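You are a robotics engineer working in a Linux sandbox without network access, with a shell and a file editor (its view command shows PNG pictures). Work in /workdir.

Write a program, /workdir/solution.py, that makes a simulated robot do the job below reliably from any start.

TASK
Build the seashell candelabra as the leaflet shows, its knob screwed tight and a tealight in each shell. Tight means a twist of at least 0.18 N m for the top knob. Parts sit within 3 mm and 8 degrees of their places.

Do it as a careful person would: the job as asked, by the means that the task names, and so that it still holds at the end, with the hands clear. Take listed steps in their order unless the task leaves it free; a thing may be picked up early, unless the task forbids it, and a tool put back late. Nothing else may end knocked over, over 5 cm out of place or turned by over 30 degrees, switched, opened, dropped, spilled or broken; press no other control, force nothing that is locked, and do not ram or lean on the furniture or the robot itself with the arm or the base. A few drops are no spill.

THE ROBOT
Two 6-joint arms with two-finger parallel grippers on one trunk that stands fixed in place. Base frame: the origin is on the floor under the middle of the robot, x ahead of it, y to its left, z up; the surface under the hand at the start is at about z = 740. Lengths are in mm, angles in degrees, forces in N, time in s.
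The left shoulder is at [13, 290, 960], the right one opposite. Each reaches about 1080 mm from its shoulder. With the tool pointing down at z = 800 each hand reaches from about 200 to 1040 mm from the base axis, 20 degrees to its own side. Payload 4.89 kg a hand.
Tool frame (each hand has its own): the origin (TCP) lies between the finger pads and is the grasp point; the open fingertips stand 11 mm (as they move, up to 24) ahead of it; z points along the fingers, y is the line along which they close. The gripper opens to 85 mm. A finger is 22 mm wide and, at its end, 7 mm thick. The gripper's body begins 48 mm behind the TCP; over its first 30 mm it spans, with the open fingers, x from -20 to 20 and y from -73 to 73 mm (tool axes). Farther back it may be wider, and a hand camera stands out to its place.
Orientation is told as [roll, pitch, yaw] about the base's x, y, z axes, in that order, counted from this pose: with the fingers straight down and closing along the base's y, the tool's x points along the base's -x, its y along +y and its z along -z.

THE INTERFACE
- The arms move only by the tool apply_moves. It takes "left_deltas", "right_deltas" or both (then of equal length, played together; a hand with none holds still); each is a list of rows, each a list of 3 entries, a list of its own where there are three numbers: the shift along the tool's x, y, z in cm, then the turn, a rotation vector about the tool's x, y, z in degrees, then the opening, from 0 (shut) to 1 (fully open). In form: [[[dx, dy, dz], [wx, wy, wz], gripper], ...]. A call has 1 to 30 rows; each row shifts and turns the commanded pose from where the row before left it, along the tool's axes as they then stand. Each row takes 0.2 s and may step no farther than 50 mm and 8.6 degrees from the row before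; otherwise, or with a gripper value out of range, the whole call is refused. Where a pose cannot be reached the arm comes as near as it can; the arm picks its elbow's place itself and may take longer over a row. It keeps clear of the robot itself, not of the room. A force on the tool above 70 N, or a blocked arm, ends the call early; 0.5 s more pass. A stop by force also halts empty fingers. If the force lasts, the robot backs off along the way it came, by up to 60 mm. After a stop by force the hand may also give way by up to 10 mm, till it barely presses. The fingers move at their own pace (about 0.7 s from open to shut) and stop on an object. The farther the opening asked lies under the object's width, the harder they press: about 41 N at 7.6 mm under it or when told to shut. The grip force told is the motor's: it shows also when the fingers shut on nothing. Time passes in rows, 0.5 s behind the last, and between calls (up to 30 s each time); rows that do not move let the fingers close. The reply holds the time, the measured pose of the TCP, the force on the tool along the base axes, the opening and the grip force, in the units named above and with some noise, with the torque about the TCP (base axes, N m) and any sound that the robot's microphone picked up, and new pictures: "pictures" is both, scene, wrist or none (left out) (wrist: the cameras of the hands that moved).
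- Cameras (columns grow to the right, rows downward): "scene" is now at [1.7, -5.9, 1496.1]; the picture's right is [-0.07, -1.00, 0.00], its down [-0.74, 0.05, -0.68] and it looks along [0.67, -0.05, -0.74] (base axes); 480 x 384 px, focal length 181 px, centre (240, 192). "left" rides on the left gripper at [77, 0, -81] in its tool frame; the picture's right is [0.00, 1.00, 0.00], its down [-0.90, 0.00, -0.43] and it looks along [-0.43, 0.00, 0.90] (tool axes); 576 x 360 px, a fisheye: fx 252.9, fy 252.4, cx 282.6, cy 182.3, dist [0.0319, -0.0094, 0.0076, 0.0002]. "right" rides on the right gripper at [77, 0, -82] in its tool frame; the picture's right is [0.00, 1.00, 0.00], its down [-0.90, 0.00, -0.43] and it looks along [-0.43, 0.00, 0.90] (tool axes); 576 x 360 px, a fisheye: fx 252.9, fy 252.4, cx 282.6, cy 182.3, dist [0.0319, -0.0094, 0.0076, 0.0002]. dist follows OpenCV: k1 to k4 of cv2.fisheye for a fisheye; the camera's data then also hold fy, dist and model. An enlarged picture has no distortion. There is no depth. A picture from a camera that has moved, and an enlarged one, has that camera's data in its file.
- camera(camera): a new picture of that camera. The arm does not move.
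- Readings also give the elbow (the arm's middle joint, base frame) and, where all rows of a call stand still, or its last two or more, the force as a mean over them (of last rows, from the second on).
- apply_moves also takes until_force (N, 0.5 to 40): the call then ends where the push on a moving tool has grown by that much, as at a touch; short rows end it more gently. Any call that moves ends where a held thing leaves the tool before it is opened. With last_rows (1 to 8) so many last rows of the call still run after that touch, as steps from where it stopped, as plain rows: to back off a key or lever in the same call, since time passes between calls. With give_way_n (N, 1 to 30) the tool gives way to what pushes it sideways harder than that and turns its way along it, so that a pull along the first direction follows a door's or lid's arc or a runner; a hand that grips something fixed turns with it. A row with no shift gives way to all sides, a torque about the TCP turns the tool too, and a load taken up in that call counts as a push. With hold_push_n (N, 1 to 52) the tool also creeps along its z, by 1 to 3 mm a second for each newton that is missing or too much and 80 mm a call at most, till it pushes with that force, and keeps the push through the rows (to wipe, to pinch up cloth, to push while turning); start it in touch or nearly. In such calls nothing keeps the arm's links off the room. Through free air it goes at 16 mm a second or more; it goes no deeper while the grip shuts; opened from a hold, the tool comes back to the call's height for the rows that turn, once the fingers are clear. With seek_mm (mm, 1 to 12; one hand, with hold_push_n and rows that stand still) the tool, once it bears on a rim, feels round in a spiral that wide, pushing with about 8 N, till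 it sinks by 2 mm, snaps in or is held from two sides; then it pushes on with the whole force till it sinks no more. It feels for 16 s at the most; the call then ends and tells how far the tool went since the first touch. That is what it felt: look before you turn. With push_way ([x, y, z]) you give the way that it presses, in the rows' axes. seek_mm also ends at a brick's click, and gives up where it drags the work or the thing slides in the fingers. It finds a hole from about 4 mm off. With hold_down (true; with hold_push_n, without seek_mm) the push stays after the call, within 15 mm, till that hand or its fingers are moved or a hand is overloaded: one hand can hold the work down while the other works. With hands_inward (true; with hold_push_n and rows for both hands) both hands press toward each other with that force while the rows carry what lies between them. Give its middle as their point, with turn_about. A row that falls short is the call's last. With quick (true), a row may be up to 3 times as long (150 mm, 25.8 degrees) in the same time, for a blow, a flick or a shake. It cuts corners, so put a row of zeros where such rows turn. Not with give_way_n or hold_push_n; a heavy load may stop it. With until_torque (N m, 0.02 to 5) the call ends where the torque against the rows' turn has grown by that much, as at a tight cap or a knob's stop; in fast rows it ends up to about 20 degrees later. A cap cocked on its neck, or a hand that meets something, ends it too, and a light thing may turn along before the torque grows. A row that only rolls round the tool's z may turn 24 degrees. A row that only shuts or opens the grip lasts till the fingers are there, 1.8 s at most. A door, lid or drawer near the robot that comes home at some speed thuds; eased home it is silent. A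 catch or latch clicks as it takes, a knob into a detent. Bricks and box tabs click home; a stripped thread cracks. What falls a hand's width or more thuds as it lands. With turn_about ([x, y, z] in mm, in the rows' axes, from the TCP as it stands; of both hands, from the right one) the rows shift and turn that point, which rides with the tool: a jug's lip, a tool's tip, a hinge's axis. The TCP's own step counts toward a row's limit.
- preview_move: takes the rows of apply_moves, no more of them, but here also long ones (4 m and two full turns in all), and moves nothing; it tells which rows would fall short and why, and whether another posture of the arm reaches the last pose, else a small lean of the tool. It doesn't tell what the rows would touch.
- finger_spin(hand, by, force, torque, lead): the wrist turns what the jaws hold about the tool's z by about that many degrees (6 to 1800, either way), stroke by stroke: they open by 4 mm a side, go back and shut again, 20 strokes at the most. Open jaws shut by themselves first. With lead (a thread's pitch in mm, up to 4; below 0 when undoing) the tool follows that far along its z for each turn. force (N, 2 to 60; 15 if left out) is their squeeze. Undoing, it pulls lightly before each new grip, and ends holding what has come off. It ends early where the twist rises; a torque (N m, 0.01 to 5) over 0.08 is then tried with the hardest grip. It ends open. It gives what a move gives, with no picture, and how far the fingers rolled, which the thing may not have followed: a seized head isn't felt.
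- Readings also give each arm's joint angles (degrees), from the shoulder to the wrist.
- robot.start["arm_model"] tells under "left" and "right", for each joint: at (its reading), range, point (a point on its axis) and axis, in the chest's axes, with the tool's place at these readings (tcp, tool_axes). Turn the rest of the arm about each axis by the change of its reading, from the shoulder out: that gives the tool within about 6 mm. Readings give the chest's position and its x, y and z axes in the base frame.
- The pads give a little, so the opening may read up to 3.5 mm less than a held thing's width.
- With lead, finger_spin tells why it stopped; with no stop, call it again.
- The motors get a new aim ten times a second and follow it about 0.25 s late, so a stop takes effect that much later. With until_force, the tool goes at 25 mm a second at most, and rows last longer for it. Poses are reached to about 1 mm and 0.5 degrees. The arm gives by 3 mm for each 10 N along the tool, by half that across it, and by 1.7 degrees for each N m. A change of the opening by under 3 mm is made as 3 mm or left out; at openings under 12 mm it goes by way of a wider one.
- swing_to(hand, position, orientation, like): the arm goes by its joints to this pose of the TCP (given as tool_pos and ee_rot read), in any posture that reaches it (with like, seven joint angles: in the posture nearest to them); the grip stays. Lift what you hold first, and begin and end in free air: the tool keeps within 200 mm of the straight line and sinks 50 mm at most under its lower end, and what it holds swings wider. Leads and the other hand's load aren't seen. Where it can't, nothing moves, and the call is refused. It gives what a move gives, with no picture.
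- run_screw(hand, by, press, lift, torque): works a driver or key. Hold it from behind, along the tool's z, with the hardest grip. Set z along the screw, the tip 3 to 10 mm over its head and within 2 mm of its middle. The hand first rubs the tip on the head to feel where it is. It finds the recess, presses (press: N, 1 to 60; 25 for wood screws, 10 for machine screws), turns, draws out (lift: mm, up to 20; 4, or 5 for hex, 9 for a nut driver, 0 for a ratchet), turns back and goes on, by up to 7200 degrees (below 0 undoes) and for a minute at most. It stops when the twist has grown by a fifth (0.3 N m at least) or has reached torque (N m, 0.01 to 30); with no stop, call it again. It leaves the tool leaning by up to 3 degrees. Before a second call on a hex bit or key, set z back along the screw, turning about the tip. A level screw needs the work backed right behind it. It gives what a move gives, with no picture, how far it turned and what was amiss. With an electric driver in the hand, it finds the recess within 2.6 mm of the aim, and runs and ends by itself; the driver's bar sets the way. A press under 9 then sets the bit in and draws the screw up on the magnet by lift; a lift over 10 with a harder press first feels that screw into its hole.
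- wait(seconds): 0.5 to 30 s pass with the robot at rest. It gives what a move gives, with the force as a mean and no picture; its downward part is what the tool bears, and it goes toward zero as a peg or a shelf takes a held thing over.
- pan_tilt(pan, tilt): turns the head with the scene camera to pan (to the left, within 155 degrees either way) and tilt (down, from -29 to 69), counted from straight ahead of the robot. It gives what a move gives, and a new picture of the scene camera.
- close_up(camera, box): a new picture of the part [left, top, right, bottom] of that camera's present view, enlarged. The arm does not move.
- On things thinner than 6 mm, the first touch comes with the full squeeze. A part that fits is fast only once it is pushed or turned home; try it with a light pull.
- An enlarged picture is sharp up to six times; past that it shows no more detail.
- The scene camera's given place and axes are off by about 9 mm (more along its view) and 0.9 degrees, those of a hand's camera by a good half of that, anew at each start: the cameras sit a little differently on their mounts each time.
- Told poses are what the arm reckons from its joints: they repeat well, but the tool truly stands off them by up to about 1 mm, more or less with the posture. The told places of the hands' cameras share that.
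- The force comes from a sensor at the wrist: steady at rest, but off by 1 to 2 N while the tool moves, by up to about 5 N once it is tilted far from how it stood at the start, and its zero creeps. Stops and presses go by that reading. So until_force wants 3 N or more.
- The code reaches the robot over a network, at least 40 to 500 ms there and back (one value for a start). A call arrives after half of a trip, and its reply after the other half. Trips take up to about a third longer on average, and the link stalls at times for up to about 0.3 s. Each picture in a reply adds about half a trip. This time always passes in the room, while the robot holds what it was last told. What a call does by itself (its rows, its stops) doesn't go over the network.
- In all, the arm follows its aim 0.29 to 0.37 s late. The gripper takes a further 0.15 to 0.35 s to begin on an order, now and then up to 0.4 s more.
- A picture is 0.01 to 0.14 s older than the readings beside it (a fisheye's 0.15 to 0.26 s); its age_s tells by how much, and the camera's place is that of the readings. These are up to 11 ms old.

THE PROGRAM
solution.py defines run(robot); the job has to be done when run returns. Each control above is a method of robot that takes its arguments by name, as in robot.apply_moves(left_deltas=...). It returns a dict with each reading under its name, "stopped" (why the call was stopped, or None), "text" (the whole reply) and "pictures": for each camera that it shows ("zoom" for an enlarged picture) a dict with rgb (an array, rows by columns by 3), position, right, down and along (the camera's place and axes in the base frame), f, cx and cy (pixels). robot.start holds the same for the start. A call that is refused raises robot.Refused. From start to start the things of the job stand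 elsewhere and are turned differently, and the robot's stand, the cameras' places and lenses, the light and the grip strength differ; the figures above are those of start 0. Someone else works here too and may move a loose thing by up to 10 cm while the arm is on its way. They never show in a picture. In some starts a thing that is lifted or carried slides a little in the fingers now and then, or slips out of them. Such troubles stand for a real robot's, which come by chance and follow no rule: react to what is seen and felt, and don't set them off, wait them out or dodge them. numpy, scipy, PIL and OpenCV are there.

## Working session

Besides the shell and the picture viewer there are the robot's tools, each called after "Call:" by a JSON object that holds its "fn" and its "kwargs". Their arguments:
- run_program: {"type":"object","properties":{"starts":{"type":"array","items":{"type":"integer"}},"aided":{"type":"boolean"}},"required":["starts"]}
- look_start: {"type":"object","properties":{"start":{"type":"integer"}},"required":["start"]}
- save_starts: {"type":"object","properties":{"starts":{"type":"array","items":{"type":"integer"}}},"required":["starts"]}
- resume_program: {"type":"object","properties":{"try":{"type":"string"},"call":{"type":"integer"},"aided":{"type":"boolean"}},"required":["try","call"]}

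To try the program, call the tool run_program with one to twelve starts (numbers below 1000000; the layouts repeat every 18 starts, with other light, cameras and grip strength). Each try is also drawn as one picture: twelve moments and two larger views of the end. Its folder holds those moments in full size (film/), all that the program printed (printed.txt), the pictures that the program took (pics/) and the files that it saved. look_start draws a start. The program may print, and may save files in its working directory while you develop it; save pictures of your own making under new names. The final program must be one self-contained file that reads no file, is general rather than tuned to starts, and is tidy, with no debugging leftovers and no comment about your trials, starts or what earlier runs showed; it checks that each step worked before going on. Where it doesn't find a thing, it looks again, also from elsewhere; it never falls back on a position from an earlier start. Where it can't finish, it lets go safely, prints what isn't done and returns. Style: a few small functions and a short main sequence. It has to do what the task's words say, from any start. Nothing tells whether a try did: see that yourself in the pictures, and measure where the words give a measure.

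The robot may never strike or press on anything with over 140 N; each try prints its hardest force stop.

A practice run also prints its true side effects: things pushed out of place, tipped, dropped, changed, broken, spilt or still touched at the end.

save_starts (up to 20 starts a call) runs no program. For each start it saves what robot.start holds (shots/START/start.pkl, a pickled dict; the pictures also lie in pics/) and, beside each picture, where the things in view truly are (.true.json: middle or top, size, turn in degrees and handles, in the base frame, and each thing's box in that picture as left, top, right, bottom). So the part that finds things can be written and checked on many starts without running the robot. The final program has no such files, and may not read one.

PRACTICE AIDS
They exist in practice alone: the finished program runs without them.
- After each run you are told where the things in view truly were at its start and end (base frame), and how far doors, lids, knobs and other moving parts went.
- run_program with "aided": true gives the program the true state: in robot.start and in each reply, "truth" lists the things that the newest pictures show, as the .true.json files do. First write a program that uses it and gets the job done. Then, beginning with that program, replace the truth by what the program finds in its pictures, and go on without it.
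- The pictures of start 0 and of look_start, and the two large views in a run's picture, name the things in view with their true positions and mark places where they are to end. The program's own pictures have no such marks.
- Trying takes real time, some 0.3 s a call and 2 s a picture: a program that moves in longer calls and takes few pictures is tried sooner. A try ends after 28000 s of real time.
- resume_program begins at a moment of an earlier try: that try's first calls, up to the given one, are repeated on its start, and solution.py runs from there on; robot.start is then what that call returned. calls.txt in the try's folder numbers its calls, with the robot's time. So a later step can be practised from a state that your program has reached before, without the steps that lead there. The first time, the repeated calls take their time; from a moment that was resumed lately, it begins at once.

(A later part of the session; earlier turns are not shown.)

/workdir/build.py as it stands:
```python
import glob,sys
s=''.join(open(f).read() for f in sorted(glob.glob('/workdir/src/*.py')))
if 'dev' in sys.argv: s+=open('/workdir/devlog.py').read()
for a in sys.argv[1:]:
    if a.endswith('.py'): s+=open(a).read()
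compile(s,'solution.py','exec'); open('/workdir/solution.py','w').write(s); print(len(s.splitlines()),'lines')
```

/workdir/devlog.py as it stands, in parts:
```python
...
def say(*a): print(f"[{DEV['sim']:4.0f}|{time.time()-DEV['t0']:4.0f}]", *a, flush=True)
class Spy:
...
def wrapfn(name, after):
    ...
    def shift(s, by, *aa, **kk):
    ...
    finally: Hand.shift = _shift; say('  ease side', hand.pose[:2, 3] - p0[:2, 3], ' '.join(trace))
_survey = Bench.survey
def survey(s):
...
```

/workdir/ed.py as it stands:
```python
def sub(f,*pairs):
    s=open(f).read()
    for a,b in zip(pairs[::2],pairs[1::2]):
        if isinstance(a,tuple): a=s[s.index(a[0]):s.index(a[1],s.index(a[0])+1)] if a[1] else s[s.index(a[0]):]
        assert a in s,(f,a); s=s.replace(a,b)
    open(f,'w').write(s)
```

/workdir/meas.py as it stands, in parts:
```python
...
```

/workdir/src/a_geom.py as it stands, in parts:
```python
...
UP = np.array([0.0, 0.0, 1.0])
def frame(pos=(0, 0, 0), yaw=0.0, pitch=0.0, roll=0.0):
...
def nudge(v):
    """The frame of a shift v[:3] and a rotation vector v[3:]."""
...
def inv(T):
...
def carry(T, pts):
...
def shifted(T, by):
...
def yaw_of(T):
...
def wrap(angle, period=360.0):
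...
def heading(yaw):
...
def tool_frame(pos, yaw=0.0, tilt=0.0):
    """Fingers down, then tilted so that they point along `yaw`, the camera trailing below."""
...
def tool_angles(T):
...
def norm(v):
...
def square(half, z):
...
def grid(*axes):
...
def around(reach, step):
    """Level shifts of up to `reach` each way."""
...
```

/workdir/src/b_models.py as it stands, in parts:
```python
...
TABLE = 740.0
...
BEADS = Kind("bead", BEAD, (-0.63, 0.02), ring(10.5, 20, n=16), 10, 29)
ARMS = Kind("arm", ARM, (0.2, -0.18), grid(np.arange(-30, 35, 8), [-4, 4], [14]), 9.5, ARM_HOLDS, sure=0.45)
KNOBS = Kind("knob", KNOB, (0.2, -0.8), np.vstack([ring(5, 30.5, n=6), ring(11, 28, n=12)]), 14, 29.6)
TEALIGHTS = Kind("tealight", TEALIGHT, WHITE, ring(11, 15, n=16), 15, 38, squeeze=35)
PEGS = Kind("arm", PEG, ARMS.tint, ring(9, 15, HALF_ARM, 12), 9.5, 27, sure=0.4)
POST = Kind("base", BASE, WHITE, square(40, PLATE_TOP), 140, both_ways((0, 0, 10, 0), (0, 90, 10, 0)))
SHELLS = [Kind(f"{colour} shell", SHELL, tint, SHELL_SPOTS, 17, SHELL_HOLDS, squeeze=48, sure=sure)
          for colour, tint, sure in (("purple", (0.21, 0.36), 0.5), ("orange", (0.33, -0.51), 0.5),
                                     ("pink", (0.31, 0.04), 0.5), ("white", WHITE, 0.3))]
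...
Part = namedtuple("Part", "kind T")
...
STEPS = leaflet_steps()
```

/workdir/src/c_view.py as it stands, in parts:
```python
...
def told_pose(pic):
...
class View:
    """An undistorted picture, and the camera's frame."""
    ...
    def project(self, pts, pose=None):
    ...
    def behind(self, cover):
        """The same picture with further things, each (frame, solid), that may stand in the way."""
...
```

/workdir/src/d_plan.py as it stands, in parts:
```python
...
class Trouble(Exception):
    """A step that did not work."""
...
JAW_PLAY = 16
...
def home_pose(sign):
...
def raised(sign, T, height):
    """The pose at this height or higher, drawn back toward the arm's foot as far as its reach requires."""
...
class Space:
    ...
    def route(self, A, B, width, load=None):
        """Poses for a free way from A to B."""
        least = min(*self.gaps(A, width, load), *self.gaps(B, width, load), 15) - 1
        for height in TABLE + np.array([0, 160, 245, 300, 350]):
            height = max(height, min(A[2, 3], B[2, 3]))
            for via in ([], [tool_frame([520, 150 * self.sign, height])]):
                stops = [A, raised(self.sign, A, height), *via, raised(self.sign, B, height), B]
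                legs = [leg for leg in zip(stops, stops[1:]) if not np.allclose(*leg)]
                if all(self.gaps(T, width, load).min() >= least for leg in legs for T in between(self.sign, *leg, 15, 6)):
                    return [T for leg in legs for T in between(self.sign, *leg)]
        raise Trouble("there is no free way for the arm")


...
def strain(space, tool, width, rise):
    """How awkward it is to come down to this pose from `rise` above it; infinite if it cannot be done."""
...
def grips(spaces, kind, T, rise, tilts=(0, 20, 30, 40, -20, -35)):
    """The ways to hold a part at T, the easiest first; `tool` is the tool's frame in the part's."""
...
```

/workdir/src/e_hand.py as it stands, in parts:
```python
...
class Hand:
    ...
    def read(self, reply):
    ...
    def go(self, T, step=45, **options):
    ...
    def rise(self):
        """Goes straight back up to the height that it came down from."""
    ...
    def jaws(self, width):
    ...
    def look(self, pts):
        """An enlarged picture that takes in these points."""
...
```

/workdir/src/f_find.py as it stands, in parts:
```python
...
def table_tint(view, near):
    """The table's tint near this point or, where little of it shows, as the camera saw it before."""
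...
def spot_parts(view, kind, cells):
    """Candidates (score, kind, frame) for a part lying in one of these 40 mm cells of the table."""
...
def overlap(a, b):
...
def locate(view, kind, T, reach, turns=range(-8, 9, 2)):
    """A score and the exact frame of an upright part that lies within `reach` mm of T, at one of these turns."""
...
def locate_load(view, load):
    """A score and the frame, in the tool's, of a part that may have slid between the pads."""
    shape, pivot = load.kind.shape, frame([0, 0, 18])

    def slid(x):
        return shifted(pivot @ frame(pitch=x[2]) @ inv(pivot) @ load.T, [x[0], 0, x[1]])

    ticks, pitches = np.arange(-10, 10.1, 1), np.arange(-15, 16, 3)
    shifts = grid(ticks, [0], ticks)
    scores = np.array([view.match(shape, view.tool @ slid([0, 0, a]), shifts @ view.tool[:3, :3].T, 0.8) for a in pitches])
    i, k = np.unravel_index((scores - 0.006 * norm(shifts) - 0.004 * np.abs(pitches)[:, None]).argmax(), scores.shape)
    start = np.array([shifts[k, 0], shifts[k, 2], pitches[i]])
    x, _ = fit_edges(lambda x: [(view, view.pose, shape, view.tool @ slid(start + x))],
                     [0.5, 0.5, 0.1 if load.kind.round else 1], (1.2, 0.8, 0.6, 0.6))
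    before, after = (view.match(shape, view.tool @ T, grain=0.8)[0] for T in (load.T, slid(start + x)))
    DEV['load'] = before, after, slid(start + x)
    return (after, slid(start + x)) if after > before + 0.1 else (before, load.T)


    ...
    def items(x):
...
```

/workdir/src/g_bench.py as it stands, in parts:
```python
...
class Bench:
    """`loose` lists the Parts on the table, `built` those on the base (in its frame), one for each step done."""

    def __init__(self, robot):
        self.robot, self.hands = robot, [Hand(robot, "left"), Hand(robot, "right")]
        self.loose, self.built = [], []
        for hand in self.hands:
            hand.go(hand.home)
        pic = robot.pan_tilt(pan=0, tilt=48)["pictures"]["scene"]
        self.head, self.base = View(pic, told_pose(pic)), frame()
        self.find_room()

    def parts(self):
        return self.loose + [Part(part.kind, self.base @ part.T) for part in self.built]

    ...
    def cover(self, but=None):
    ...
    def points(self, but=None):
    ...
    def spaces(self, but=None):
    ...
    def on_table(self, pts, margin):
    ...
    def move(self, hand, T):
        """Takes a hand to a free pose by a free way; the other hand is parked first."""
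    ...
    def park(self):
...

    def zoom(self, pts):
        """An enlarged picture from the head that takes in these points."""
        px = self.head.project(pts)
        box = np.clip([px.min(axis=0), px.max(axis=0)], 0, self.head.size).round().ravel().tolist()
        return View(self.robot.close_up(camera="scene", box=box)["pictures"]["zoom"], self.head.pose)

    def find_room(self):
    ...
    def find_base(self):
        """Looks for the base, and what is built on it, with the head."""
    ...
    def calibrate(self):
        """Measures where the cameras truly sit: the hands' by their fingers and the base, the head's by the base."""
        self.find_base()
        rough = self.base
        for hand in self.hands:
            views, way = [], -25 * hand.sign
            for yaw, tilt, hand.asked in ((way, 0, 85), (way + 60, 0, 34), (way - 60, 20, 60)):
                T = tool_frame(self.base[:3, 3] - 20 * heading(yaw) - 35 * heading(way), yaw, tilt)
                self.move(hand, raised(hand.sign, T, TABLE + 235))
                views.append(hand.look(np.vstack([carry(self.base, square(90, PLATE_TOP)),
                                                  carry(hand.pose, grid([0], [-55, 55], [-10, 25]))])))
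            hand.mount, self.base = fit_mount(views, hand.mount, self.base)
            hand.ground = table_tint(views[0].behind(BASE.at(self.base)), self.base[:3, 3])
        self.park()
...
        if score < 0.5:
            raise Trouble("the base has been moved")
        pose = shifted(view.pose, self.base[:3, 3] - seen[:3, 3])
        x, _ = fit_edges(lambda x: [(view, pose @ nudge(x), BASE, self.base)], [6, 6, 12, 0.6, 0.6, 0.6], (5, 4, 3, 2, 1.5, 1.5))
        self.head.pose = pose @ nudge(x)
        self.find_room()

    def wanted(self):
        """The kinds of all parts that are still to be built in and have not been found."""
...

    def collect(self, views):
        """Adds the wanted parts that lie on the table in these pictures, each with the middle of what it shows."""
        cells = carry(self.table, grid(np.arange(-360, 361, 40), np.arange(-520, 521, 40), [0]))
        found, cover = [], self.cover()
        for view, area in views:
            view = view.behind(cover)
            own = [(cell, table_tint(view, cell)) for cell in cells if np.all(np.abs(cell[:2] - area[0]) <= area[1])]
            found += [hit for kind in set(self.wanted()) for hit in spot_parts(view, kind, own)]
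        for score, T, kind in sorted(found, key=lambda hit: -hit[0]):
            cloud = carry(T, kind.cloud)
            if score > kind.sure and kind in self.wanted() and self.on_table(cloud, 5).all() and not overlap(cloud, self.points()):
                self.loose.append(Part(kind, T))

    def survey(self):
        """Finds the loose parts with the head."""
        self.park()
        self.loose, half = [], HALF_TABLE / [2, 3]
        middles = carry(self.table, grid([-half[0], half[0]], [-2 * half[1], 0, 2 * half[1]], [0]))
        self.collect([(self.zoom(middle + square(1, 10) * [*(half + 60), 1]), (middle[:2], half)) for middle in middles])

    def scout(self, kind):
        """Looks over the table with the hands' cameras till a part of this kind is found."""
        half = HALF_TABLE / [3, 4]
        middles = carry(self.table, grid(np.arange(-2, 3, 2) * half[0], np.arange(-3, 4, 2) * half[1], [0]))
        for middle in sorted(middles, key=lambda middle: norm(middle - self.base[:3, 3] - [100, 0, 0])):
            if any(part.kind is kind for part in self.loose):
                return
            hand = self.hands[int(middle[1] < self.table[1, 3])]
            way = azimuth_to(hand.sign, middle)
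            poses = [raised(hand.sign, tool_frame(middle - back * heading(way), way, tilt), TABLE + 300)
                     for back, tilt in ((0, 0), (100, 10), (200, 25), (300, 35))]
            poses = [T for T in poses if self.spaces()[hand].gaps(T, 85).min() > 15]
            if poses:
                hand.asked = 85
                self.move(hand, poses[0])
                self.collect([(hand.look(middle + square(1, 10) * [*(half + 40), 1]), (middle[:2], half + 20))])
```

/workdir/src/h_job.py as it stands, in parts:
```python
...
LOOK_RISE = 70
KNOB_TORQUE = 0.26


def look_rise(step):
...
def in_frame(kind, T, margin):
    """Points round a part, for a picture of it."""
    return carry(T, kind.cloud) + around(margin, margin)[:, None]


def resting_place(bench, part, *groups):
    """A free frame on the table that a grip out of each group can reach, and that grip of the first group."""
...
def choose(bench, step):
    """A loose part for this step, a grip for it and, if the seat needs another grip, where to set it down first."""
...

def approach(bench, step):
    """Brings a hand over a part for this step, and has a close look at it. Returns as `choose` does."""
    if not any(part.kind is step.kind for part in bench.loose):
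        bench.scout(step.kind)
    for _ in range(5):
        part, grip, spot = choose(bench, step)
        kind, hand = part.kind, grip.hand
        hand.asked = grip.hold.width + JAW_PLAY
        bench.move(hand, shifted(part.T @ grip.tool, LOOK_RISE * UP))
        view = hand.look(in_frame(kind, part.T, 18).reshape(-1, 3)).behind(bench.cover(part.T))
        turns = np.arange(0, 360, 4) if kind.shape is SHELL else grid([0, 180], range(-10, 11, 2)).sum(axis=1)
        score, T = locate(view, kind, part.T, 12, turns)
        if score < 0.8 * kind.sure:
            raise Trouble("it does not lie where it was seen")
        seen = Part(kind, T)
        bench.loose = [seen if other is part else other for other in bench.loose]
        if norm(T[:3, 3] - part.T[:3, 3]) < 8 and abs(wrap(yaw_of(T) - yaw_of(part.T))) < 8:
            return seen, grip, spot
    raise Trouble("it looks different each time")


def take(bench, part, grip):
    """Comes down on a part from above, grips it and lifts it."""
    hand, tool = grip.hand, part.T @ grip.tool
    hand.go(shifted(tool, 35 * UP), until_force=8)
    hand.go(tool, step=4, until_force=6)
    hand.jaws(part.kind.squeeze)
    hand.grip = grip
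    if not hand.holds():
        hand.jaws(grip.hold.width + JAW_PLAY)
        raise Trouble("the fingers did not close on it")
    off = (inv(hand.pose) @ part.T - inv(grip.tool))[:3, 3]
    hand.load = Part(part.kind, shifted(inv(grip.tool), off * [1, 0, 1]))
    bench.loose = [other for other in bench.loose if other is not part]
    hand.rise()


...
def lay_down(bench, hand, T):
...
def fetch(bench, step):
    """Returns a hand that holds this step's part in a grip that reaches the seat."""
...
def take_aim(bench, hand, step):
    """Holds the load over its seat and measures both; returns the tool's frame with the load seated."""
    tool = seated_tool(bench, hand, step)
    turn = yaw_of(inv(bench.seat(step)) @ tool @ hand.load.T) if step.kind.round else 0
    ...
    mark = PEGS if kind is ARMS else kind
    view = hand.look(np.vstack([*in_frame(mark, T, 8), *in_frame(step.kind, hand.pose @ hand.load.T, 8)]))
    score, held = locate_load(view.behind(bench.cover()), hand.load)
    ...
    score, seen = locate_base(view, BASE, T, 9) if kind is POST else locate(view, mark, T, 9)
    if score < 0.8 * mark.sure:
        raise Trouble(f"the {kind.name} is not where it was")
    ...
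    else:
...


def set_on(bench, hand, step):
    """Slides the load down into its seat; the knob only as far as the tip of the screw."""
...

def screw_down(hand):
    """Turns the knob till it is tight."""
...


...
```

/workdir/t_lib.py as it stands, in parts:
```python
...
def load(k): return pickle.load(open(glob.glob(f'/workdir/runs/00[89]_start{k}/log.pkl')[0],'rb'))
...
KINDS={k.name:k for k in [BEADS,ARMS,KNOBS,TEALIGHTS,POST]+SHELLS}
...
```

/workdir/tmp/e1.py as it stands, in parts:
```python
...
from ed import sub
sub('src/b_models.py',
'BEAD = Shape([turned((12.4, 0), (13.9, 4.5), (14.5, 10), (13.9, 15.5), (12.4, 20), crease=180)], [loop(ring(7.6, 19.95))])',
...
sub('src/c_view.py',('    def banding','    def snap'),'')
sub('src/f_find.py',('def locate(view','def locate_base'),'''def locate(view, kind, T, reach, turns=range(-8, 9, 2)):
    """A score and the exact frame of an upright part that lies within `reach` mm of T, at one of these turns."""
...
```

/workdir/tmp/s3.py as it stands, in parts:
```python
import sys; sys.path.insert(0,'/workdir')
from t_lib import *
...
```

```bash
cd /workdir && cat > tmp/e2.py <<'E'
import sys; sys.path.insert(0,'/workdir')
from ed import sub
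sub('src/d_plan.py',
"for via in ([], [tool_frame([520, 150 * self.sign, height])]):","for via in ([], [tool_frame([520, 150 * self.sign, height])], [home_pose(self.sign)]):")
sub('src/f_find.py',
"    return (after, slid(start + x)) if after > before + 0.1 else (before, load.T)",
"    return (after, slid(start + x)) if after > before + (0.15 if load.kind.round else 0) else (before, load.T)")
sub('src/g_bench.py',
('        self.loose, self.built = [], []\n','    def parts'),
'''        self.loose, self.built, self.base = [], [], frame()
        self.head = self.table = self.leaflet = None

''',
'''        self.find_base()
        rough''','''        for hand in self.hands:
            hand.go(raised(hand.sign, hand.pose, TABLE + 300))
            hand.go(hand.home)
        pic = self.robot.pan_tilt(pan=0, tilt=48)["pictures"]["scene"]
        self.head = View(pic, told_pose(pic))
        self.find_room()
        self.find_base()
        rough''',
'    def zoom(self','''    def overlook(self, point, distance, slant=0):
        """Points a hand's camera at the point, from as near to `slant` degrees off the vertical as can be."""
        options = []
        for hand, space in self.spaces().items():
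            for yaw, tilt in grid(range(0, 360, 30), range(-25, 26, 10)):
                T = tool_frame([0, 0, 0], yaw, tilt)
                T = shifted(T, point - carry(T @ hand.mount, distance * UP))
                options.append((strain(space, T, 85, 0) + abs(tilt + 25 - slant) / 3, hand, T))
        cost, hand, T = min(options, key=first)
        if cost == np.inf:
            return None
        hand.asked = 85
        self.move(hand, T)
        return hand

    def zoom(self''',
('            hand = self.hands[int(middle[1]',None),'''            hand = self.overlook(middle, 380)
            if hand:
                self.collect([(hand.look(middle + square(1, 10) * [*(half + 40), 1]), (middle[:2], half + 20))])
''')
sub('src/h_job.py',
'    return carry(T, kind.cloud) + around(margin, margin)[:, None]','    return np.vstack(carry(T, kind.cloud) + around(margin, margin)[:, None])',
('def approach','def take('),'''def examine(bench, hand, part, turns):
    """Has a close look at a loose part; returns it as it truly lies."""
    view = hand.look(in_frame(part.kind, part.T, 18)).behind(bench.cover(part.T))
    score, T = locate(view, part.kind, part.T, 12, turns)
    if score < 0.8 * part.kind.sure:
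        raise Trouble("it does not lie where it was seen")
    seen = Part(part.kind, T)
    bench.loose = [seen if other is part else other for other in bench.loose]
    return seen


def find_hinge(bench, shell):
    """A shell's rim fits at every rib when seen aslant, so the way it points is told from above."""
    hand = bench.overlook(carry(shell.T, 15 * UP), 180)
    if hand is None:
        raise Trouble("it lies out of reach")
    examine(bench, hand, shell, range(0, 360, 4))


def approach(bench, step):
    """Brings a hand over a part for this step, and measures where it lies. Returns as `choose` does."""
    bench.scout(step.kind)
    for _ in range(4):
        for part in bench.loose:
            if part.kind is step.kind and part.kind in SHELLS:
                find_hinge(bench, part)
        part, grip, spot = choose(bench, step)
        grip.hand.asked = grip.hold.width + JAW_PLAY
        bench.move(grip.hand, shifted(part.T @ grip.tool, LOOK_RISE * UP))
        ways = [0, 180] if part.kind is ARMS else [0]
        seen = examine(bench, grip.hand, part, grid(ways, range(-10, 11, 2)).sum(axis=1))
        if norm(seen.T[:3, 3] - part.T[:3, 3]) < 7 and abs(wrap(yaw_of(seen.T) - yaw_of(part.T))) < 8:
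            return seen, grip, spot
    raise Trouble("it looks different each time")


''',
'np.vstack([*in_frame(mark, T, 8), *in_frame(step.kind, hand.pose @ hand.load.T, 8)])','np.vstack([in_frame(mark, T, 8), in_frame(step.kind, hand.pose @ hand.load.T, 8)])',
('def screw_down',None),'''def screw_down(bench, hand, step):
    """Turns the knob till the wrist feels that it is tight."""
    for _ in range(6):
        stopped = hand.read(bench.robot.finger_spin(hand=hand.side, by=1800, force=15, torque=KNOB_TORQUE, lead=1))
        if stopped:
            break
    height = (hand.pose @ hand.load.T)[2, 3] - bench.seat(step)[2, 3]
    let_go(hand)
    if "torque asked for" not in str(stopped) or height > 3.5:
        raise Trouble(f"it did not come tight, {height:.0f} mm over its seat: {stopped}")


def seated(bench, hand, step):
    """Looks whether the step's part sits in its place."""
    seat = bench.seat(step)
    score, T = locate(hand.look(in_frame(step.kind, seat, 12)).behind(bench.cover()), step.kind, seat, 8)
    return score > 0.9 * step.kind.sure and norm(T[:3, 3] - seat[:3, 3]) < 5


def fit_part(bench, step):
    hand = fetch(bench, step)
    set_on(bench, hand, step)
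    if step.kind is KNOBS:
        screw_down(bench, hand, step)
    else:
        let_go(hand)
    if not seated(bench, hand, step):
        raise Trouble("it does not sit in its place")


def fit_again(bench, step):
    """After a mishap, looks at everything afresh; a part that slipped may have fallen into its place."""
    empty_hands(bench)
    take_stock(bench)
    if step.kind in bench.wanted() and step.kind is not KNOBS:
        hand = bench.overlook(carry(bench.seat(step), 15 * UP), 200, slant=30)
        if hand and seated(bench, hand, step):
            return
    fit_part(bench, step)


def empty_hands(bench):
    """Sets down what the hands still hold, and parks them."""
    for hand in bench.hands:
        if hand.load and not hand.holds():
            hand.load = None
        hand.rise()
        if hand.load:
            grip = hand.grip._replace(tool=inv(hand.load.T))
            lay_down(bench, hand, resting_place(bench, Part(hand.load.kind, hand.pose @ hand.load.T), [grip])[0])
    bench.park()


def knob_grips(bench, base):
    """The upright grips that could turn the knob if the base stood at this frame."""
    knob = next(step for step in STEPS if step.kind is KNOBS)
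    return grips(bench.spaces(bench.base), KNOBS, base @ knob.seat, look_rise(knob) + 10, (0,))


def draw_base_nearer(bench):
    """Sets the bare base, by its post, just so much nearer that a hand can turn the knob on it."""
    options = [(np.inf, None)]
    for length, way in grid([42, 80, 120], range(120, 241, 30)):
        T = shifted(bench.base, length * heading(way))
        if not overlap(carry(T, around(81, 6)), bench.points(bench.base)):
            options += [(length + grip.cost, length * heading(way)) for grip in knob_grips(bench, T)[:1]]
    by, holds = min(options, key=first)[1], grips(bench.spaces(bench.base), POST, bench.base, 50)
    if by is None or not holds:
        raise Trouble("the base stands too far off")
    hand, hand.grip = holds[0].hand, holds[0]
    hand.asked = hand.grip.hold.width + JAW_PLAY
    bench.move(hand, shifted(bench.base @ hand.grip.tool, 50 * UP))
    hand.go(bench.base @ hand.grip.tool, step=4, until_force=6)
    hand.jaws(0)
    for leg in (8 * UP, by, -8 * UP):
        if not hand.holds() or hand.shift(leg, step=5):
            break
    let_go(hand)
    bench.find_base()
    if not knob_grips(bench, bench.base):
        raise Trouble("the base did not come along")


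def take_stock(bench):
    bench.find_base()
    bench.survey()
    if not bench.built and not knob_grips(bench, bench.base):
        draw_base_nearer(bench)


def persist(bench, what, action, *args, again=None):
    """Does an action and, where that fails, does it again a few times."""
    for attempt in [action] + 6 * [again or action]:
        try:
            return attempt(bench, *args)
        except (Trouble, bench.robot.Refused) as trouble:
            print(f"{what}: {trouble}")
    raise Trouble(f"{what} failed")


def run(robot):
    bench = Bench(robot)
    try:
        persist(bench, "measuring the cameras", Bench.calibrate)
        persist(bench, "finding the parts", take_stock)
        for step in STEPS:
            persist(bench, f"fitting the {step.kind.name}", fit_part, step, again=fit_again)
            bench.built.append(Part(step.kind, inv(bench.base) @ bench.seat(step)))
        print("The candelabra is built.")
    except Trouble as trouble:
        print(f"{trouble}. Not fitted: {', '.join(step.kind.name for step in STEPS[len(bench.built):])}.")
    try:
        persist(bench, "clearing the hands", empty_hands)
    except Trouble as trouble:
        print(f"{trouble}.")
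''')
sub('src/g_bench.py','''        self.find_base()
        rough''','''        self.find_base()
        rough''')
sub('devlog.py',"_survey = Bench.survey","""_spin = let_go
def let_go(hand):
    if hand.load and hand.load.kind is KNOBS: say('  knob at', (hand.pose @ hand.load.T)[2, 3] - TABLE)
    _spin(hand)
wrapfn('seated', lambda r, *a: r or say('  NOT SEATED'))
_survey = Bench.survey""")
E
python3 tmp/e2.py && sed -n '/def calibrate/,/def wanted/p' src/g_bench.py && cat tmp/s3.py
```

```text
    def calibrate(self):
        """Measures where the cameras truly sit: the hands' by their fingers and the base, the head's by the base."""
        for hand in self.hands:
            hand.go(raised(hand.sign, hand.pose, TABLE + 300))
            hand.go(hand.home)
        pic = self.robot.pan_tilt(pan=0, tilt=48)["pictures"]["scene"]
        self.head = View(pic, told_pose(pic))
        self.find_room()
        self.find_base()
        rough = self.base
        for hand in self.hands:
            views, way = [], -25 * hand.sign
            for yaw, tilt, hand.asked in ((way, 0, 85), (way + 60, 0, 34), (way - 60, 20, 60)):
                T = tool_frame(self.base[:3, 3] - 20 * heading(yaw) - 35 * heading(way), yaw, tilt)
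                self.move(hand, raised(hand.sign, T, TABLE + 235))
                views.append(hand.look(np.vstack([carry(self.base, square(90, PLATE_TOP)),
                                                  carry(hand.pose, grid([0], [-55, 55], [-10, 25]))])))
            hand.mount, self.base = fit_mount(views, hand.mount, self.base)
            hand.ground = table_tint(views[0].behind(BASE.at(self.base)), self.base[:3, 3])
        self.park()
        view = self.zoom(carry(rough, BASE_CLOUD * [1.4, 1.4, 1.1]))
        score, seen = locate_base(view, BASE, frame(rough[:3, 3], yaw_of(self.base)), 9)
        if score < 0.5:
            raise Trouble("the base has been moved")
        pose = shifted(view.pose, self.base[:3, 3] - seen[:3, 3])
        x, _ = fit_edges(lambda x: [(view, pose @ nudge(x), BASE, self.base)], [6, 6, 12, 0.6, 0.6, 0.6], (5, 4, 3, 2, 1.5, 1.5))
        self.head.pose = pose @ nudge(x)
        self.find_room()

    def wanted(self):
import sys; sys.path.insert(0,'/workdir')
from t_lib import *
Hd=pickle.load(open('tmp/heads.pkl','rb')); res={}
KINDS=[BEADS,ARMS,KNOBS,TEALIGHTS]+SHELLS
for k in map(int,sys.argv[1:]):
    L=load(k); b=[t for t in L['truth'] if t['name']=='candelabra base'][0]
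    B=frame([*b['centre'][:2],740],b['yaw']); C=told_pose(L['scene'])@nudge(Hd[k]); t0=time.time()
    v=View(L['scene'],C); vs=[View(L[f'tile{i}{j}'],C) for i in (0,1) for j in range(3)]
    _,T=v.search(TABLE_TOP,frame([720,0,740]),around(200,6),grain=6)
    _,F=v.search(LEAFLET,shifted(T,[190,0,0]),around(150,5),range(-12,13,3),5)
    for u in vs: u.cover=[(F,LEAFLET.solids[0])]+[(B,s) for s in BASE.solids]
    cells=carry(T,grid(np.arange(-360,361,40),np.arange(-520,521,40),[0]))
    margin=np.array([np.minimum(u.project(cells),u.size-u.project(cells)).min(axis=1) for u in vs])
    found=[]
    for i,u in enumerate(vs):
        mine=[(c,table_tint(u,c)) for c in cells[(margin.argmax(0)==i)&(margin[i]>0)]]
        for kind in KINDS: found+=spot_parts(u,kind,mine)
    found.sort(key=lambda r:-r[0]); keep=[]
    taken=[carry(T,spread(TABLE_TOP.lines[0],6)[0]),carry(B,around(72,6)),carry(F,grid(np.arange(-4,146,6),np.arange(-210,211,6),[0]))]
    for s,P,kind in found:
        c=carry(P,kind.cloud)
        if not any(overlap(c,o) for o in taken): keep.append((s,kind,P)); taken.append(c)
    print('start',k,round(time.time()-t0,1),'s',len(found))
    line=[]
    for s,kind,P in keep[12:21]:
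        t=min(L['truth'],key=lambda t:norm(np.array(t['centre'][:2])-P[:2,3])); d=norm(np.array(t['centre'][:2])-P[:2,3])
        ok=d<8 and kind.name.split()[-1] in t['name']
        line.append(f"{kind.name[:3]}:{s:.2f}"+(('' if kind.round or abs(wrap(yaw_of(P)-t['yaw']))<15 else '~') if ok else f"!({P[0,3]:.0f},{P[1,3]:.0f}{','+t['name'][:5] if d<30 else ''})"))
    print('  ',' '.join(line))
    pickle.dump((T,F,B,[(s,kind.name,P) for s,kind,P in keep]),open(f'tmp/survey{k}.pkl','wb'))
```

```bash
cd /workdir && cat > tmp/s4.py <<'E'
import sys; sys.path.insert(0,'/workdir')
from t_lib import *
Hd=pickle.load(open('tmp/heads.pkl','rb'))
for k in map(int,sys.argv[1:]):
    L=load(k); T,F,B,_=pickle.load(open(f'tmp/survey{k}.pkl','rb')); C=told_pose(L['scene'])@nudge(Hd[k]); t0=time.time()
    b=Bench.__new__(Bench); b.table,b.leaflet,b.base,b.loose,b.built=T,F,B,[],[]
    vs=[View(L[f'tile{i}{j}'],C).behind(b.cover()) for i in (0,1) for j in range(3)]
    cells=carry(T,grid(np.arange(-360,361,40),np.arange(-520,521,40),[0]))
    margin=np.array([np.minimum(u.project(cells),u.size-u.project(cells)).min(axis=1) for u in vs]); found=[]
    for i,u in enumerate(vs):
        mine=[(c,table_tint(u,c)) for c in cells[(margin.argmax(0)==i)&(margin[i]>0)]]
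        for kind in (BEADS,KNOBS,TEALIGHTS,SHELLS[3]): found+=spot_parts(u,kind,mine)
    out={}; keep=[]
    for s,P,kind in sorted(found,key=lambda r:-r[0]):
        c=carry(P,kind.cloud)
        if b.on_table(c,5).all() and not overlap(c,b.points()):
            t=min(L['truth'],key=lambda t:norm(np.array(t['centre'][:2])-P[:2,3])); d=norm(np.array(t['centre'][:2])-P[:2,3])
            ok=d<8 and kind.name.split()[-1] in t['name'] or kind is KNOBS and d>25
            if ok or d>30: b.loose.append(Part(kind,P))
            if ok or s>.3: out.setdefault(kind.name[:4],[]).append(f'{s:.2f}'+('' if ok else '!'+t['name'][:3]*int(d<30)))
    print(k,' | '.join(n+' '+' '.join(v[:6]) for n,v in sorted(out.items())),flush=True)
E
(python3 tmp/s4.py 0 1 2 3 4 5 6 7 8 > tmp/o1.txt & python3 tmp/s4.py 9 10 11 12 13 14 15 16 17 > tmp/o2.txt; wait); cat tmp/o1.txt tmp/o2.txt
```

```text
0 bead 0.87 0.85 0.84 0.83 | knob 0.70 0.42!she 0.39 0.37!she 0.33!she | teal 0.79 0.68 0.68 0.63 0.31! 0.31! | whit 0.47 0.45!she 0.45!she 0.38! 0.34! 0.33!
1 bead 0.84 0.84 0.83 0.82 | knob 0.75 | teal 0.81! 0.78 0.76 0.73 0.44!she 0.44!she | whit 0.43 0.36! 0.31!
2 bead 0.84 0.84 0.83 0.81 | knob 0.76 | teal 0.80! 0.79 0.78 0.77 | whit 0.46 0.34! 0.33! 0.31!she
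3 bead 0.86 0.85 0.84 0.83 | knob 0.71 | teal 0.81! 0.77 0.77 0.76 0.31! | whit 0.55 0.39! 0.37! 0.37! 0.36!she 0.33!she
4 bead 0.83 0.81 0.79 0.79 | knob 0.71 | teal 0.80 0.77 0.75! 0.74 0.31! | whit 0.54 0.37! 0.36! 0.35! 0.32!she 0.31!
5 bead 0.85 0.84 0.84 0.81 | knob 0.72 | teal 0.80 0.80 0.79! 0.76 0.38! | whit 0.47 0.31!dri
6 bead 0.86 0.84 0.83 0.82 | knob 0.69 | teal 0.80 0.79 0.79 0.75! 0.32! 0.32! | whit 0.58 0.38! 0.37! 0.32!
7 bead 0.84 0.83 0.83 0.82 | knob 0.74 | teal 0.78! 0.76 0.74 0.72 | whit 0.51 0.35! 0.35! 0.34!
8 bead 0.84 0.84 0.83 0.82 | knob 0.72 | teal 0.79 0.78! 0.76 0.76 0.34! | whit 0.50 0.39! 0.37! 0.34! 0.31! 0.31!
9 bead 0.85 0.85 0.83 0.83 | knob 0.57 0.31!she | teal 0.70! 0.63 0.58 0.55 | whit 0.40 0.36! 0.33! 0.32! 0.31!she
10 bead 0.86 0.84 0.83 0.82 | knob 0.69 | teal 0.80 0.79 0.78 0.74 | whit 0.53 0.39! 0.37! 0.36!
11 bead 0.86 0.85 0.85 0.85 | knob 0.71 | teal 0.81! 0.80 0.78 0.77 0.31! | whit 0.50 0.38!dri 0.35! 0.35! 0.32!
12 bead 0.85 0.85 0.83 0.83 | knob 0.71 | teal 0.79 0.79! 0.76 0.75 0.30! | whit 0.51 0.38! 0.34! 0.33! 0.31!
13 bead 0.86 0.85 0.83 0.82 | knob 0.69 | teal 0.80! 0.78 0.78 0.77 0.32! | whit 0.55 0.37! 0.37! 0.33! 0.33!
14 bead 0.86 0.85 0.84 0.83 | knob 0.72 | teal 0.79 0.77! 0.76 0.74 | whit 0.49 0.38!
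15 bead 0.86 0.84 0.82 0.81 | knob 0.68 | teal 0.80! 0.78 0.76 0.74 0.31! | whit 0.54 0.38!
16 bead 0.83 0.83 0.82 0.81 | knob 0.75 | teal 0.76 0.75 0.75 0.73 | whit 0.56 0.38! 0.33! 0.33! 0.31!
17 bead 0.85 0.85 0.84 0.83 | knob 0.73 | teal 0.77 0.77 0.75 0.73! 0.47!she 0.47!she | whit 0.44 0.37! 0.33!
```

```bash
cd /workdir && cat > tmp/e3.py <<'E'
import sys; sys.path.insert(0,'/workdir')
from ed import sub
sub('src/h_job.py','KNOB_TORQUE = 0.26','KNOB_TORQUE = 0.26\nCLOSE_MATCH = 0.4',
'''    if score < 0.8 * part.kind.sure:
''','''    if score < CLOSE_MATCH:
        bench.misread.append(part)
''','if score < 0.8 * mark.sure:','if score < CLOSE_MATCH:','score > 0.9 * step.kind.sure and','score > CLOSE_MATCH and')
sub('src/b_models.py',', 9.5, 27, sure=0.4)',', 9.5, 27)')
sub('src/g_bench.py',
'''    """`loose` lists the Parts on the table, `built` those on the base (in its frame), one for each step done."""''',
'''    """`loose` lists the Parts on the table, `built` those on the base (in its frame), one for each step done,
    and `misread` those that the head showed and a closer look did not."""''',
'self.loose, self.built, self.base = [], [], frame()','self.loose, self.built, self.misread, self.base = [], [], [], frame()',
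'def collect(self, views):','def collect(self, views, ignore=()):',
'''            cloud = carry(T, kind.cloud)
''','''            cloud = carry(T, kind.cloud)
            if any(part.kind is kind and norm(part.T[:3, 3] - T[:3, 3]) < 8 for part in ignore):
                continue
''',
'''        self.collect([(self.zoom(middle + square(1, 10) * [*(half + 60), 1]), (middle[:2], half)) for middle in middles])''',
'''        views = [(self.zoom(middle + square(1, 10) * [*(half + 60), 1]), (middle[:2], half)) for middle in middles]
        self.collect(views, self.misread)''')
E
python3 tmp/e3.py; cat > tmp/p2.py <<'E'
import sys; sys.path.insert(0,'/workdir')
from t_lib import *
class H(Hand):
    def __init__(s,side): s.side=side; s.sign=1 if side=='left' else -1; s.mount=N; s.home=s.pose=s.hover=home_pose(s.sign); s.load=None; s.asked=s.opening=85
    def follow(s,poses,**k): s.pose=poses[-1]
def bench(k):
    T,F,B,P=pickle.load(open(f'tmp/survey{k}.pkl','rb'))
    b=Bench.__new__(Bench); b.table,b.leaflet,b.base,b.built,b.misread,b.loose=T,F,B,[],[],[]; b.hands=[H('left'),H('right')]
    for s,n,X in P:
        if KINDS[n] in b.wanted() and s>KINDS[n].sure: b.loose.append(Part(KINDS[n],X))
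    return b
if __name__=='__main__':
  for k in range(18):
    b=bench(k); b.built=[Part(s.kind,s.seat) for s in STEPS[:9]]; b.loose=[p for p in b.loose if p.kind in SHELLS+[TEALIGHTS]]; o=[]; t0=time.time()
    for p in b.loose:
        if p.kind in SHELLS:
            try: h=b.overlook(carry(p.T,15*UP),180); o.append(h and (h.side[0],*[int(round(a)) for a in tool_angles(h.pose)]))
            except Trouble as e: o.append(str(e))
    print(k,o,round(time.time()-t0,1))
E
python3 tmp/p2.py
```

```text
0 [('r', -30, -25), ('r', 150, -25), ('r', 90, -25), ('r', -30, -25)] 0.5
1 [('l', 0, -25), ('r', -150, -25), ('r', 0, -25), ('l', -90, -25)] 0.8
2 [('r', -30, -25), ('r', 0, -25), ('r', 0, -25), ('r', 0, -25)] 0.6
3 [('l', 30, -25), ('r', 90, -25), ('r', 120, -25), ('r', 90, -25)] 0.5
4 [('r', 0, -25), ('r', 0, -25), ('r', 0, -25), ('r', 30, -25)] 0.6
5 [('r', 90, -25), ('r', -90, -25), ('r', 0, -25), ('r', 0, -25)] 0.5
6 [('r', -30, -25), ('r', -30, -25), ('r', 0, -25), ('r', -60, -25)] 0.6
7 [('l', 0, -25), ('r', 30, -25), ('r', -150, -15), ('r', 0, -25)] 0.7
8 [('r', 0, -25), ('l', -90, -25), ('r', -30, -25), ('r', 0, -25)] 0.8
9 [('l', 30, -25), ('r', 0, -25), ('r', 0, -25), ('l', -90, -25)] 0.8
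10 [('r', 0, -25), ('r', 0, -25), ('r', -150, -25), ('r', 0, -25)] 0.6
11 [('r', 0, -25), ('r', -90, -25), ('l', 0, -25), ('r', -30, -25)] 0.8
12 [('l', 0, -25), ('r', 0, -25), ('l', 0, -25), ('r', -150, -25)] 0.7
13 [('r', 0, -25), ('r', -60, -25), ('r', 150, -25), ('r', 60, -25)] 0.5
14 [('l', 0, -25), ('r', -60, -25), ('r', -150, -15), ('r', 0, -25)] 0.5
15 [('r', 0, -25), ('l', 60, -25), ('r', -60, -25), ('r', 60, -25)] 0.7
16 [('l', 0, -25), ('l', 0, -25), ('r', 0, -25), ('r', 30, -25)] 0.8
17 [('r', 0, -25), ('r', 0, -25), ('r', 150, -25), ('l', 120, -25)] 0.6
```

```bash
cd /workdir && python3 build.py dev
```

```text
1352 lines
```

Call:
{"fn": "run_program", "kwargs": {"starts": [0,3,5,6,7,8,9,10,11,12,13,14], "aided": true}}

```text
start 0: the program ran to its end; ended at 925 s after 332 calls; force stops 0; side effects: none; picture: runs/018_start0/film.png
truly, at the start (base frame, mm): candelabra base middle [656.0, 6.0, 826.0], turned 0.0 degrees; spacer bead middle [556.0, 167.0, 750.0], turned -53.0 degrees; driftwood arm middle [857.0, -35.0, 751.0], turned -15.0 degrees; shell dish middle [1047.0, -491.0, 750.0], turned -57.0 degrees; tealight middle [706.0, -254.0, 748.0], turned 144.0 degrees; spacer bead middle [764.0, 431.0, 750.0], turned 131.0 degrees; driftwood arm middle [827.0, 213.0, 751.0], turned -109.0 degrees; shell dish middle [586.0, -157.0, 750.0], turned 52.0 degrees; tealight middle [770.0, -474.0, 748.0], turned -143.0 degrees; spacer bead middle [660.0, 215.0, 750.0], turned -68.0 degrees; driftwood arm middle [730.0, 321.0, 751.0], turned -161.0 degrees; shell dish middle [887.0, -446.0, 750.0], turned 94.0 degrees; spacer bead middle [838.0, 37.0, 750.0], turned 72.0 degrees; driftwood arm middle [893.0, 369.0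, 751.0], turned 117.0 degrees; shell dish middle [777.0, -132.0, 750.0], turned 124.0 degrees; tealight middle [772.0, -345.0, 748.0], turned 12.0 degrees
truly, at the end (base frame, mm): candelabra base middle [656.0, 7.0, 826.0], turned 0.0 degrees; spacer bead middle [655.0, 7.0, 772.0], turned -52.0 degrees; driftwood arm middle [698.0, 7.0, 863.0], turned 0.0 degrees; shell dish middle [569.0, 8.0, 807.0], turned 180.0 degrees; tealight middle [706.0, -254.0, 748.0], turned 144.0 degrees; spacer bead middle [656.0, 7.0, 842.0], turned -170.0 degrees; driftwood arm middle [655.0, -36.0, 828.0], turned -90.0 degrees; shell dish middle [655.0, -81.0, 842.0], turned -90.0 degrees; tealight middle [770.0, -474.0, 748.0], turned -143.0 degrees; spacer bead middle [656.0, 7.0, 807.0], turned -69.0 degrees; driftwood arm middle [614.0, 7.0, 793.0], turned 179.0 degrees; shell dish middle [743.0, 7.0, 877.0], turned 0.0 degrees; tealight middle [854.0, -123.0, 748.0], turned -102.0 degrees; spacer bead middle [655.0, 6.0, 877.0], turned 85.0 degrees; driftwood arm middle [656.0, 48.0, 898.0], turned 89.0 degrees; shell dish middle [777.0, -132.0, 750.0], turned 124.0 degrees
[-0.1 -0.   0. ] yaw 0 tilt 0
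[ 743|1226]   took, opening 56.2
[ 751|1235]   load 0.75>0.82 SLID d [ 0.   1.2 -0.3] pitch -0.2 | err [ 0.4  0.4 -0.9] yaw -1 tilt 0
[ 751|1235]   locate arm 0.63 d [-0.1 -0.5  0. ] -0.0 | err [ 0.3 -1.8  0. ] yaw -0 tilt 0
[ 770|1276]   ease side [-0.5  1.6] 6.3! 6.0[0,1,2] 5.5! 5.8[0,3,2] 5.4[0,2,2] 3.5! 3.2[0,3,1] 3.0[-2,1,0] -0.2!
[ 774|1282]   locate orange shell 0.78 d [-0.   1.3  0. ] -0.4 | err [0.  0.2 0. ] yaw -1 tilt 0
[ 783|1289]   locate pink shell 0.71 d [-2.  -2.5  0. ] 3.5 | err [-0.3 -0.1  0. ] yaw -0 tilt 0
[ 783|1290] step 11 pink shell at [ 886.9 -448.9] right (0, 160) tilt 20 cost 3.7 
[ 791|1296]   locate pink shell 0.69 d [-0.3 -0.2  0. ] 0.2 | err [-0.5 -0.3  0. ] yaw -0 tilt 0
[ 802|1306]   took, opening 56.9
[ 811|1319]   load 0.76>0.79 SLID d [-0.6  0.2 -1. ] pitch -1.6 | err [-0.5 -0.  -1.1] yaw -0 tilt 1
[ 811|1319]   locate arm 0.70 d [0.9 0.9 0. ] 0.0 | err [ 1.2 -0.2  0. ] yaw -0 tilt 0
[ 829|1364]   ease side [-1.4  0.5] 6.2! 6.0[-1,0,3] 5.2[-3,1,4] 5.0[-3,0,6] 4.0[-3,2,5] 0.8 0.7 -0.8!
[ 833|1370]   locate pink shell 0.74 d [-1.4  0.1  0. ] 0.3 | err [ 0.1 -0.4  0. ] yaw -0 tilt 0
[ 843|1380]   locate white shell 0.39 d [-0.2 -2.   0. ] 3.6 | err [ 0.1 -0.3  0. ] yaw -0 tilt 0
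fitting the white shell: it does not lie where it was seen
[ 848|1392]   base 0.71 d [-2.3 -3.1] 0.3 | err [-0.8 -0.7  0. ] yaw -0 tilt 0
[ 848|1406] survey: missing []
[ 866|1417]   locate white shell 0.03 d [-3.2  6.6  0. ] 57.0 | err [  54.    97.6 -127. ] yaw -133 tilt 0
fitting the white shell: it does not lie where it was seen
[ 871|1427]   base 0.71 d [-2.2  0.9] 0.0 | err [-0.8 -0.7  0. ] yaw -0 tilt 0
[ 871|1447] survey: missing []
fitting the white shell: it lies out of reach
[ 871|1459]   base 0.71 d [-2.2  0.9] 0.0 | err [-0.8 -0.7  0. ] yaw -0 tilt 0
[ 871|1472] survey: missing []
fitting the white shell: it lies out of reach
[ 871|1483]   base 0.71 d [-2.2  0.9] -0.0 | err [-0.8 -0.7  0. ] yaw -0 tilt 0
[ 871|1496] survey: missing []
fitting the white shell: it lies out of reach
[ 871|1506]   base 0.71 d [-2.3  0.9] -0.0 | err [-0.8 -0.7  0. ] yaw -0 tilt 0
[ 871|1517] survey: missing []
fitting the white shell: it lies out of reach
[ 871|1527]   base 0.71 d [-2.2  0.9] 0.0 | err [-0.8 -0.7  0. ] yaw -0 tilt 0
[ 871|1537] survey: missing []
fitting the white shell: it lies out of reach
fitting the white shell failed. Not fitted: white shell, tealight, tealight, tealight, tealight.
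[ 871|1537] END built 12

start 3: the program ran to its end; ended at 1093 s after 374 calls; force stops 0; side effects: none; picture: runs/018_start3/film.png
truly, at the start (base frame, mm): candelabra base middle [860.0, 11.0, 826.0], turned -17.0 degrees; spacer bead middle [752.0, 170.0, 750.0], turned -77.0 degrees; driftwood arm middle [779.0, 274.0, 751.0], turned 120.0 degrees; shell dish middle [874.0, -320.0, 750.0], turned 16.0 degrees; tealight middle [600.0, -115.0, 748.0], turned 122.0 degrees; spacer bead middle [653.0, 360.0, 750.0], turned 51.0 degrees; driftwood arm middle [672.0, 247.0, 751.0], turned 118.0 degrees; shell dish middle [701.0, 37.0, 750.0], turned 86.0 degrees; tealight middle [888.0, -181.0, 748.0], turned 41.0 degrees; spacer bead middle [1070.0, 232.0, 750.0], turned 28.0 degrees; driftwood arm middle [925.0, 450.0, 751.0], turned 89.0 degrees; shell dish middle [962.0, -391.0, 750.0], turned 10.0 degrees; tealight middle [671.0, -174.0, 748.0], turned 17.0 degrees; spacer bead middle [758.0, 393.0, 750.0], turned -49.0 degrees; driftwood arm middle [904.0, 300.0, 751.0], turned 76.0 degrees; shell dish middle [860.0, -415.0, 750.0], turned 38.0 degrees
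truly, at the end (base frame, mm): candelabra base middle [826.0, 33.0, 826.0], turned -17.0 degrees; spacer bead middle [826.0, 32.0, 807.0], turned -95.0 degrees; driftwood arm middle [786.0, 45.0, 793.0], turned 163.0 degrees; shell dish middle [743.0, 58.0, 807.0], turned 165.0 degrees; tealight middle [801.0, -48.0, 853.0], turned 151.0 degrees; spacer bead middle [826.0, 33.0, 842.0], turned 108.0 degrees; driftwood arm middle [814.0, -7.0, 828.0], turned -107.0 degrees; shell dish middle [800.0, -51.0, 842.0], turned -107.0 degrees; tealight middle [904.0, 7.0, 888.0], turned 53.0 degrees; spacer bead middle [825.0, 33.0, 877.0], turned 39.0 degrees; driftwood arm middle [838.0, 73.0, 898.0], turned 72.0 degrees; shell dish middle [908.0, 7.0, 877.0], turned -17.0 degrees; tealight middle [745.0, 57.0, 818.0], turned 1.0 degrees; spacer bead middle [826.0, 32.0, 772.0], turned -66.0 degrees; driftwood arm middle [866.0, 20.0, 863.0], turned -17.0 degrees; shell dish middle [851.0, 116.0, 912.0], turned 73.0 degrees
r [0.3 0.1 0.3] yaw -1 tilt 0
[ 941|1512]   locate arm 0.72 d [-0.4  0.6  0. ] 0.0 | err [-0.1  0.9  0. ] yaw 1 tilt 0
[ 953|1548]   ease side [-0.4 -1. ] 6.0[-1,-2,1]! 5.8[-1,-1,2] 5.8[0,-2,2] 0.2[1,0,2]!
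[ 957|1555]   locate white shell 0.68 d [-0.8 -0.8  0. ] 0.4 | err [-0.3  0.3  0. ] yaw 0 tilt 0
[ 957|1557] step 13 tealight at [ 671.1 -173.2] left (0, 0) tilt 0 cost 0.0 
[ 968|1565]   locate tealight 0.72 d [ 0.5 -0.7  0. ] 0.0 | err [0.6 0.1 0. ] yaw -17 tilt 0
[ 979|1575]   took, opening 37.6
[ 982|1579]   load 0.61>0.63  d [ 1.1 -0.3 -0.9] pitch -2.9 | err [ 0.7 -0.4  0.5] yaw -17 tilt 1
[ 982|1579]   locate purple shell 0.72 d [0.8 0.  0. ] 1.5 | err [0.  0.2 0. ] yaw -1 tilt 0
[ 989|1590]   ease side [-0.9  0. ] 0.5!
[ 994|1598]   locate tealight 0.77 d [-0.6 -0.7  0. ] -0.0 | err [ 0.2 -0.3  0. ] yaw 163 tilt 0
[ 994|1599] step 14 tealight at [ 598.3 -113.4] right (0, 0) tilt 0 cost 0.0 
[1002|1605]   locate tealight 0.78 d [ 2.4 -1.2  0. ] -0.0 | err [0.7 0.4 0. ] yaw -122 tilt 0
[1013|1614]   took, opening 37.1
[1016|1618]   load 0.65>0.70  d [0.4 0.2 0.2] pitch -2.9 | err [0.7 0.3 0.3] yaw -123 tilt 1
[1016|1618]   locate orange shell 0.76 d [0.6 0.9 0. ] 1.0 | err [0.6 0.9 0. ] yaw 1 tilt 0
[1023|1630]   ease side [0.6 0.5] 0.3[0,0,1]!
[1028|1639]   locate tealight 0.82 d [0.2 0.3 0. ] -0.0 | err [0.6 0.8 0. ] yaw 103 tilt 0
[1028|1639] step 15 tealight at [ 887.3 -182.2] right (0, 0) tilt 20 cost 1.0 
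[1031|1642]   locate tealight 0.74 d [0.7 0.9 0. ] -0.0 | err [ 0.  -0.3  0. ] yaw -41 tilt 0
[1042|1651]   took, opening 37.6
[1044|1655]   load 0.61>0.64  d [ 2.1  0.5 -0.7] pitch -2.7 | err [ 1.3 -0.1 -1. ] yaw -41 tilt 0
[1044|1655]   locate pink shell 0.83 d [-1.6  0.5  0. ] -0.3 | err [-0.1 -0.1  0. ] yaw -1 tilt 0
[1052|1667]   ease side [0.1 0.1] 0.3!
[1056|1676]   locate tealight 0.77 d [-0.3 -0.1  0. ] -0.0 | err [0.9 0.7 0. ] yaw -71 tilt 0
[1056|1676] step 16 tealight at [ 774.9 -429.4] right (0, 330) tilt 30 cost 1.7 
[1060|1680]   locate tealight 0.69 d [ 1.8 -0.   0. ] -0.0 | err [ -24.2 -381.4 -105. ] yaw -151 tilt 0
[1071|1689]   took, opening 37.1
[1076|1697]   load 0.61>0.62  d [ 0.5  0.1 -0.1] pitch -0.1 | err [-55.2 107.  102.9] yaw -10 tilt 0
[1076|1697]   locate white shell 0.83 d [-0.2 -1.4  0. ] 0.8 | err [ 0.2 -0.2  0. ] yaw 0 tilt 0
[1084|1709]   ease side [-0.1  0.2] 0.3!
[1088|1718]   locate tealight 0.76 d [0.5 0.8 0. ] 0.0 | err [-53.1 106.9  35. ] yaw 20 tilt 0
The candelabra is built.
[1093|1721] END built 17

start 5: the program ran to its end; ended at 1149 s after 545 calls; force stops 0; side effects: none; picture: runs/018_start5/film.png
truly, at the start (base frame, mm): candelabra base middle [835.0, 29.0, 826.0], turned -6.0 degrees; spacer bead middle [867.0, 167.0, 750.0], turned -118.0 degrees; driftwood arm middle [655.0, 192.0, 751.0], turned 158.0 degrees; shell dish middle [921.0, -167.0, 750.0], turned -73.0 degrees; tealight middle [771.0, -408.0, 748.0], turned 63.0 degrees; spacer bead middle [636.0, -45.0, 750.0], turned 149.0 degrees; driftwood arm middle [811.0, 262.0, 751.0], turned -157.0 degrees; shell dish middle [883.0, -286.0, 750.0], turned 2.0 degrees; tealight middle [690.0, -396.0, 748.0], turned -54.0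 degrees; spacer bead middle [748.0, 366.0, 750.0], turned 51.0 degrees; driftwood arm middle [869.0, 405.0, 751.0], turned 160.0 degrees; shell dish middle [653.0, -144.0, 750.0], turned -85.0 degrees; tealight middle [692.0, -487.0, 748.0], turned 49.0 degrees; spacer bead middle [1018.0, 385.0, 750.0], turned -5.0 degrees; driftwood arm middle [1008.0, 225.0, 751.0], turned -134.0 degrees; shell dish middle [705.0, -258.0, 750.0], turned -58.0 degrees
truly, at the end (base frame, mm): candelabra base middle [835.0, 29.0, 826.0], turned -6.0 degrees; spacer bead middle [834.0, 29.0, 842.0], turned 163.0 degrees; driftwood arm middle [793.0, 33.0, 793.0], turned 174.0 degrees; shell dish middle [921.0, -167.0, 750.0], turned -73.0 degrees; tealight middle [771.0, -408.0, 748.0], turned 63.0 degrees; spacer bead middle [835.0, 29.0, 772.0], turned 143.0 degrees; driftwood arm middle [877.0, 25.0, 862.0], turned -6.0 degrees; shell dish middle [883.0, -286.0, 750.0], turned 2.0 degrees; tealight middle [690.0, -396.0, 748.0], turned -54.0 degrees; spacer bead middle [835.0, 29.0, 807.0], turned 44.0 degrees; driftwood arm middle [831.0, -13.0, 828.0], turned -95.0 degrees; shell dish middle [653.0, -144.0, 750.0], turned -85.0 degrees; tealight middle [692.0, -487.0, 748.0], turned 49.0 degrees; spacer bead middle [835.0, 29.0, 877.0], turned -22.0 degrees; driftwood arm middle [839.0, 72.0, 893.0], turned 84.0 degrees; shell dish middle [705.0, -258.0, 750.0], turned -58.0 degrees
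3  0. ] yaw 0 tilt 0
[ 967|1719]   ease side [-0.1  0.2] 9.1[0,0,1]! 9.1[0,0,3] 9.1[0,0,6] 9.1[0,0,7] 9.0[0,0,9] 9.0[0,0,12]
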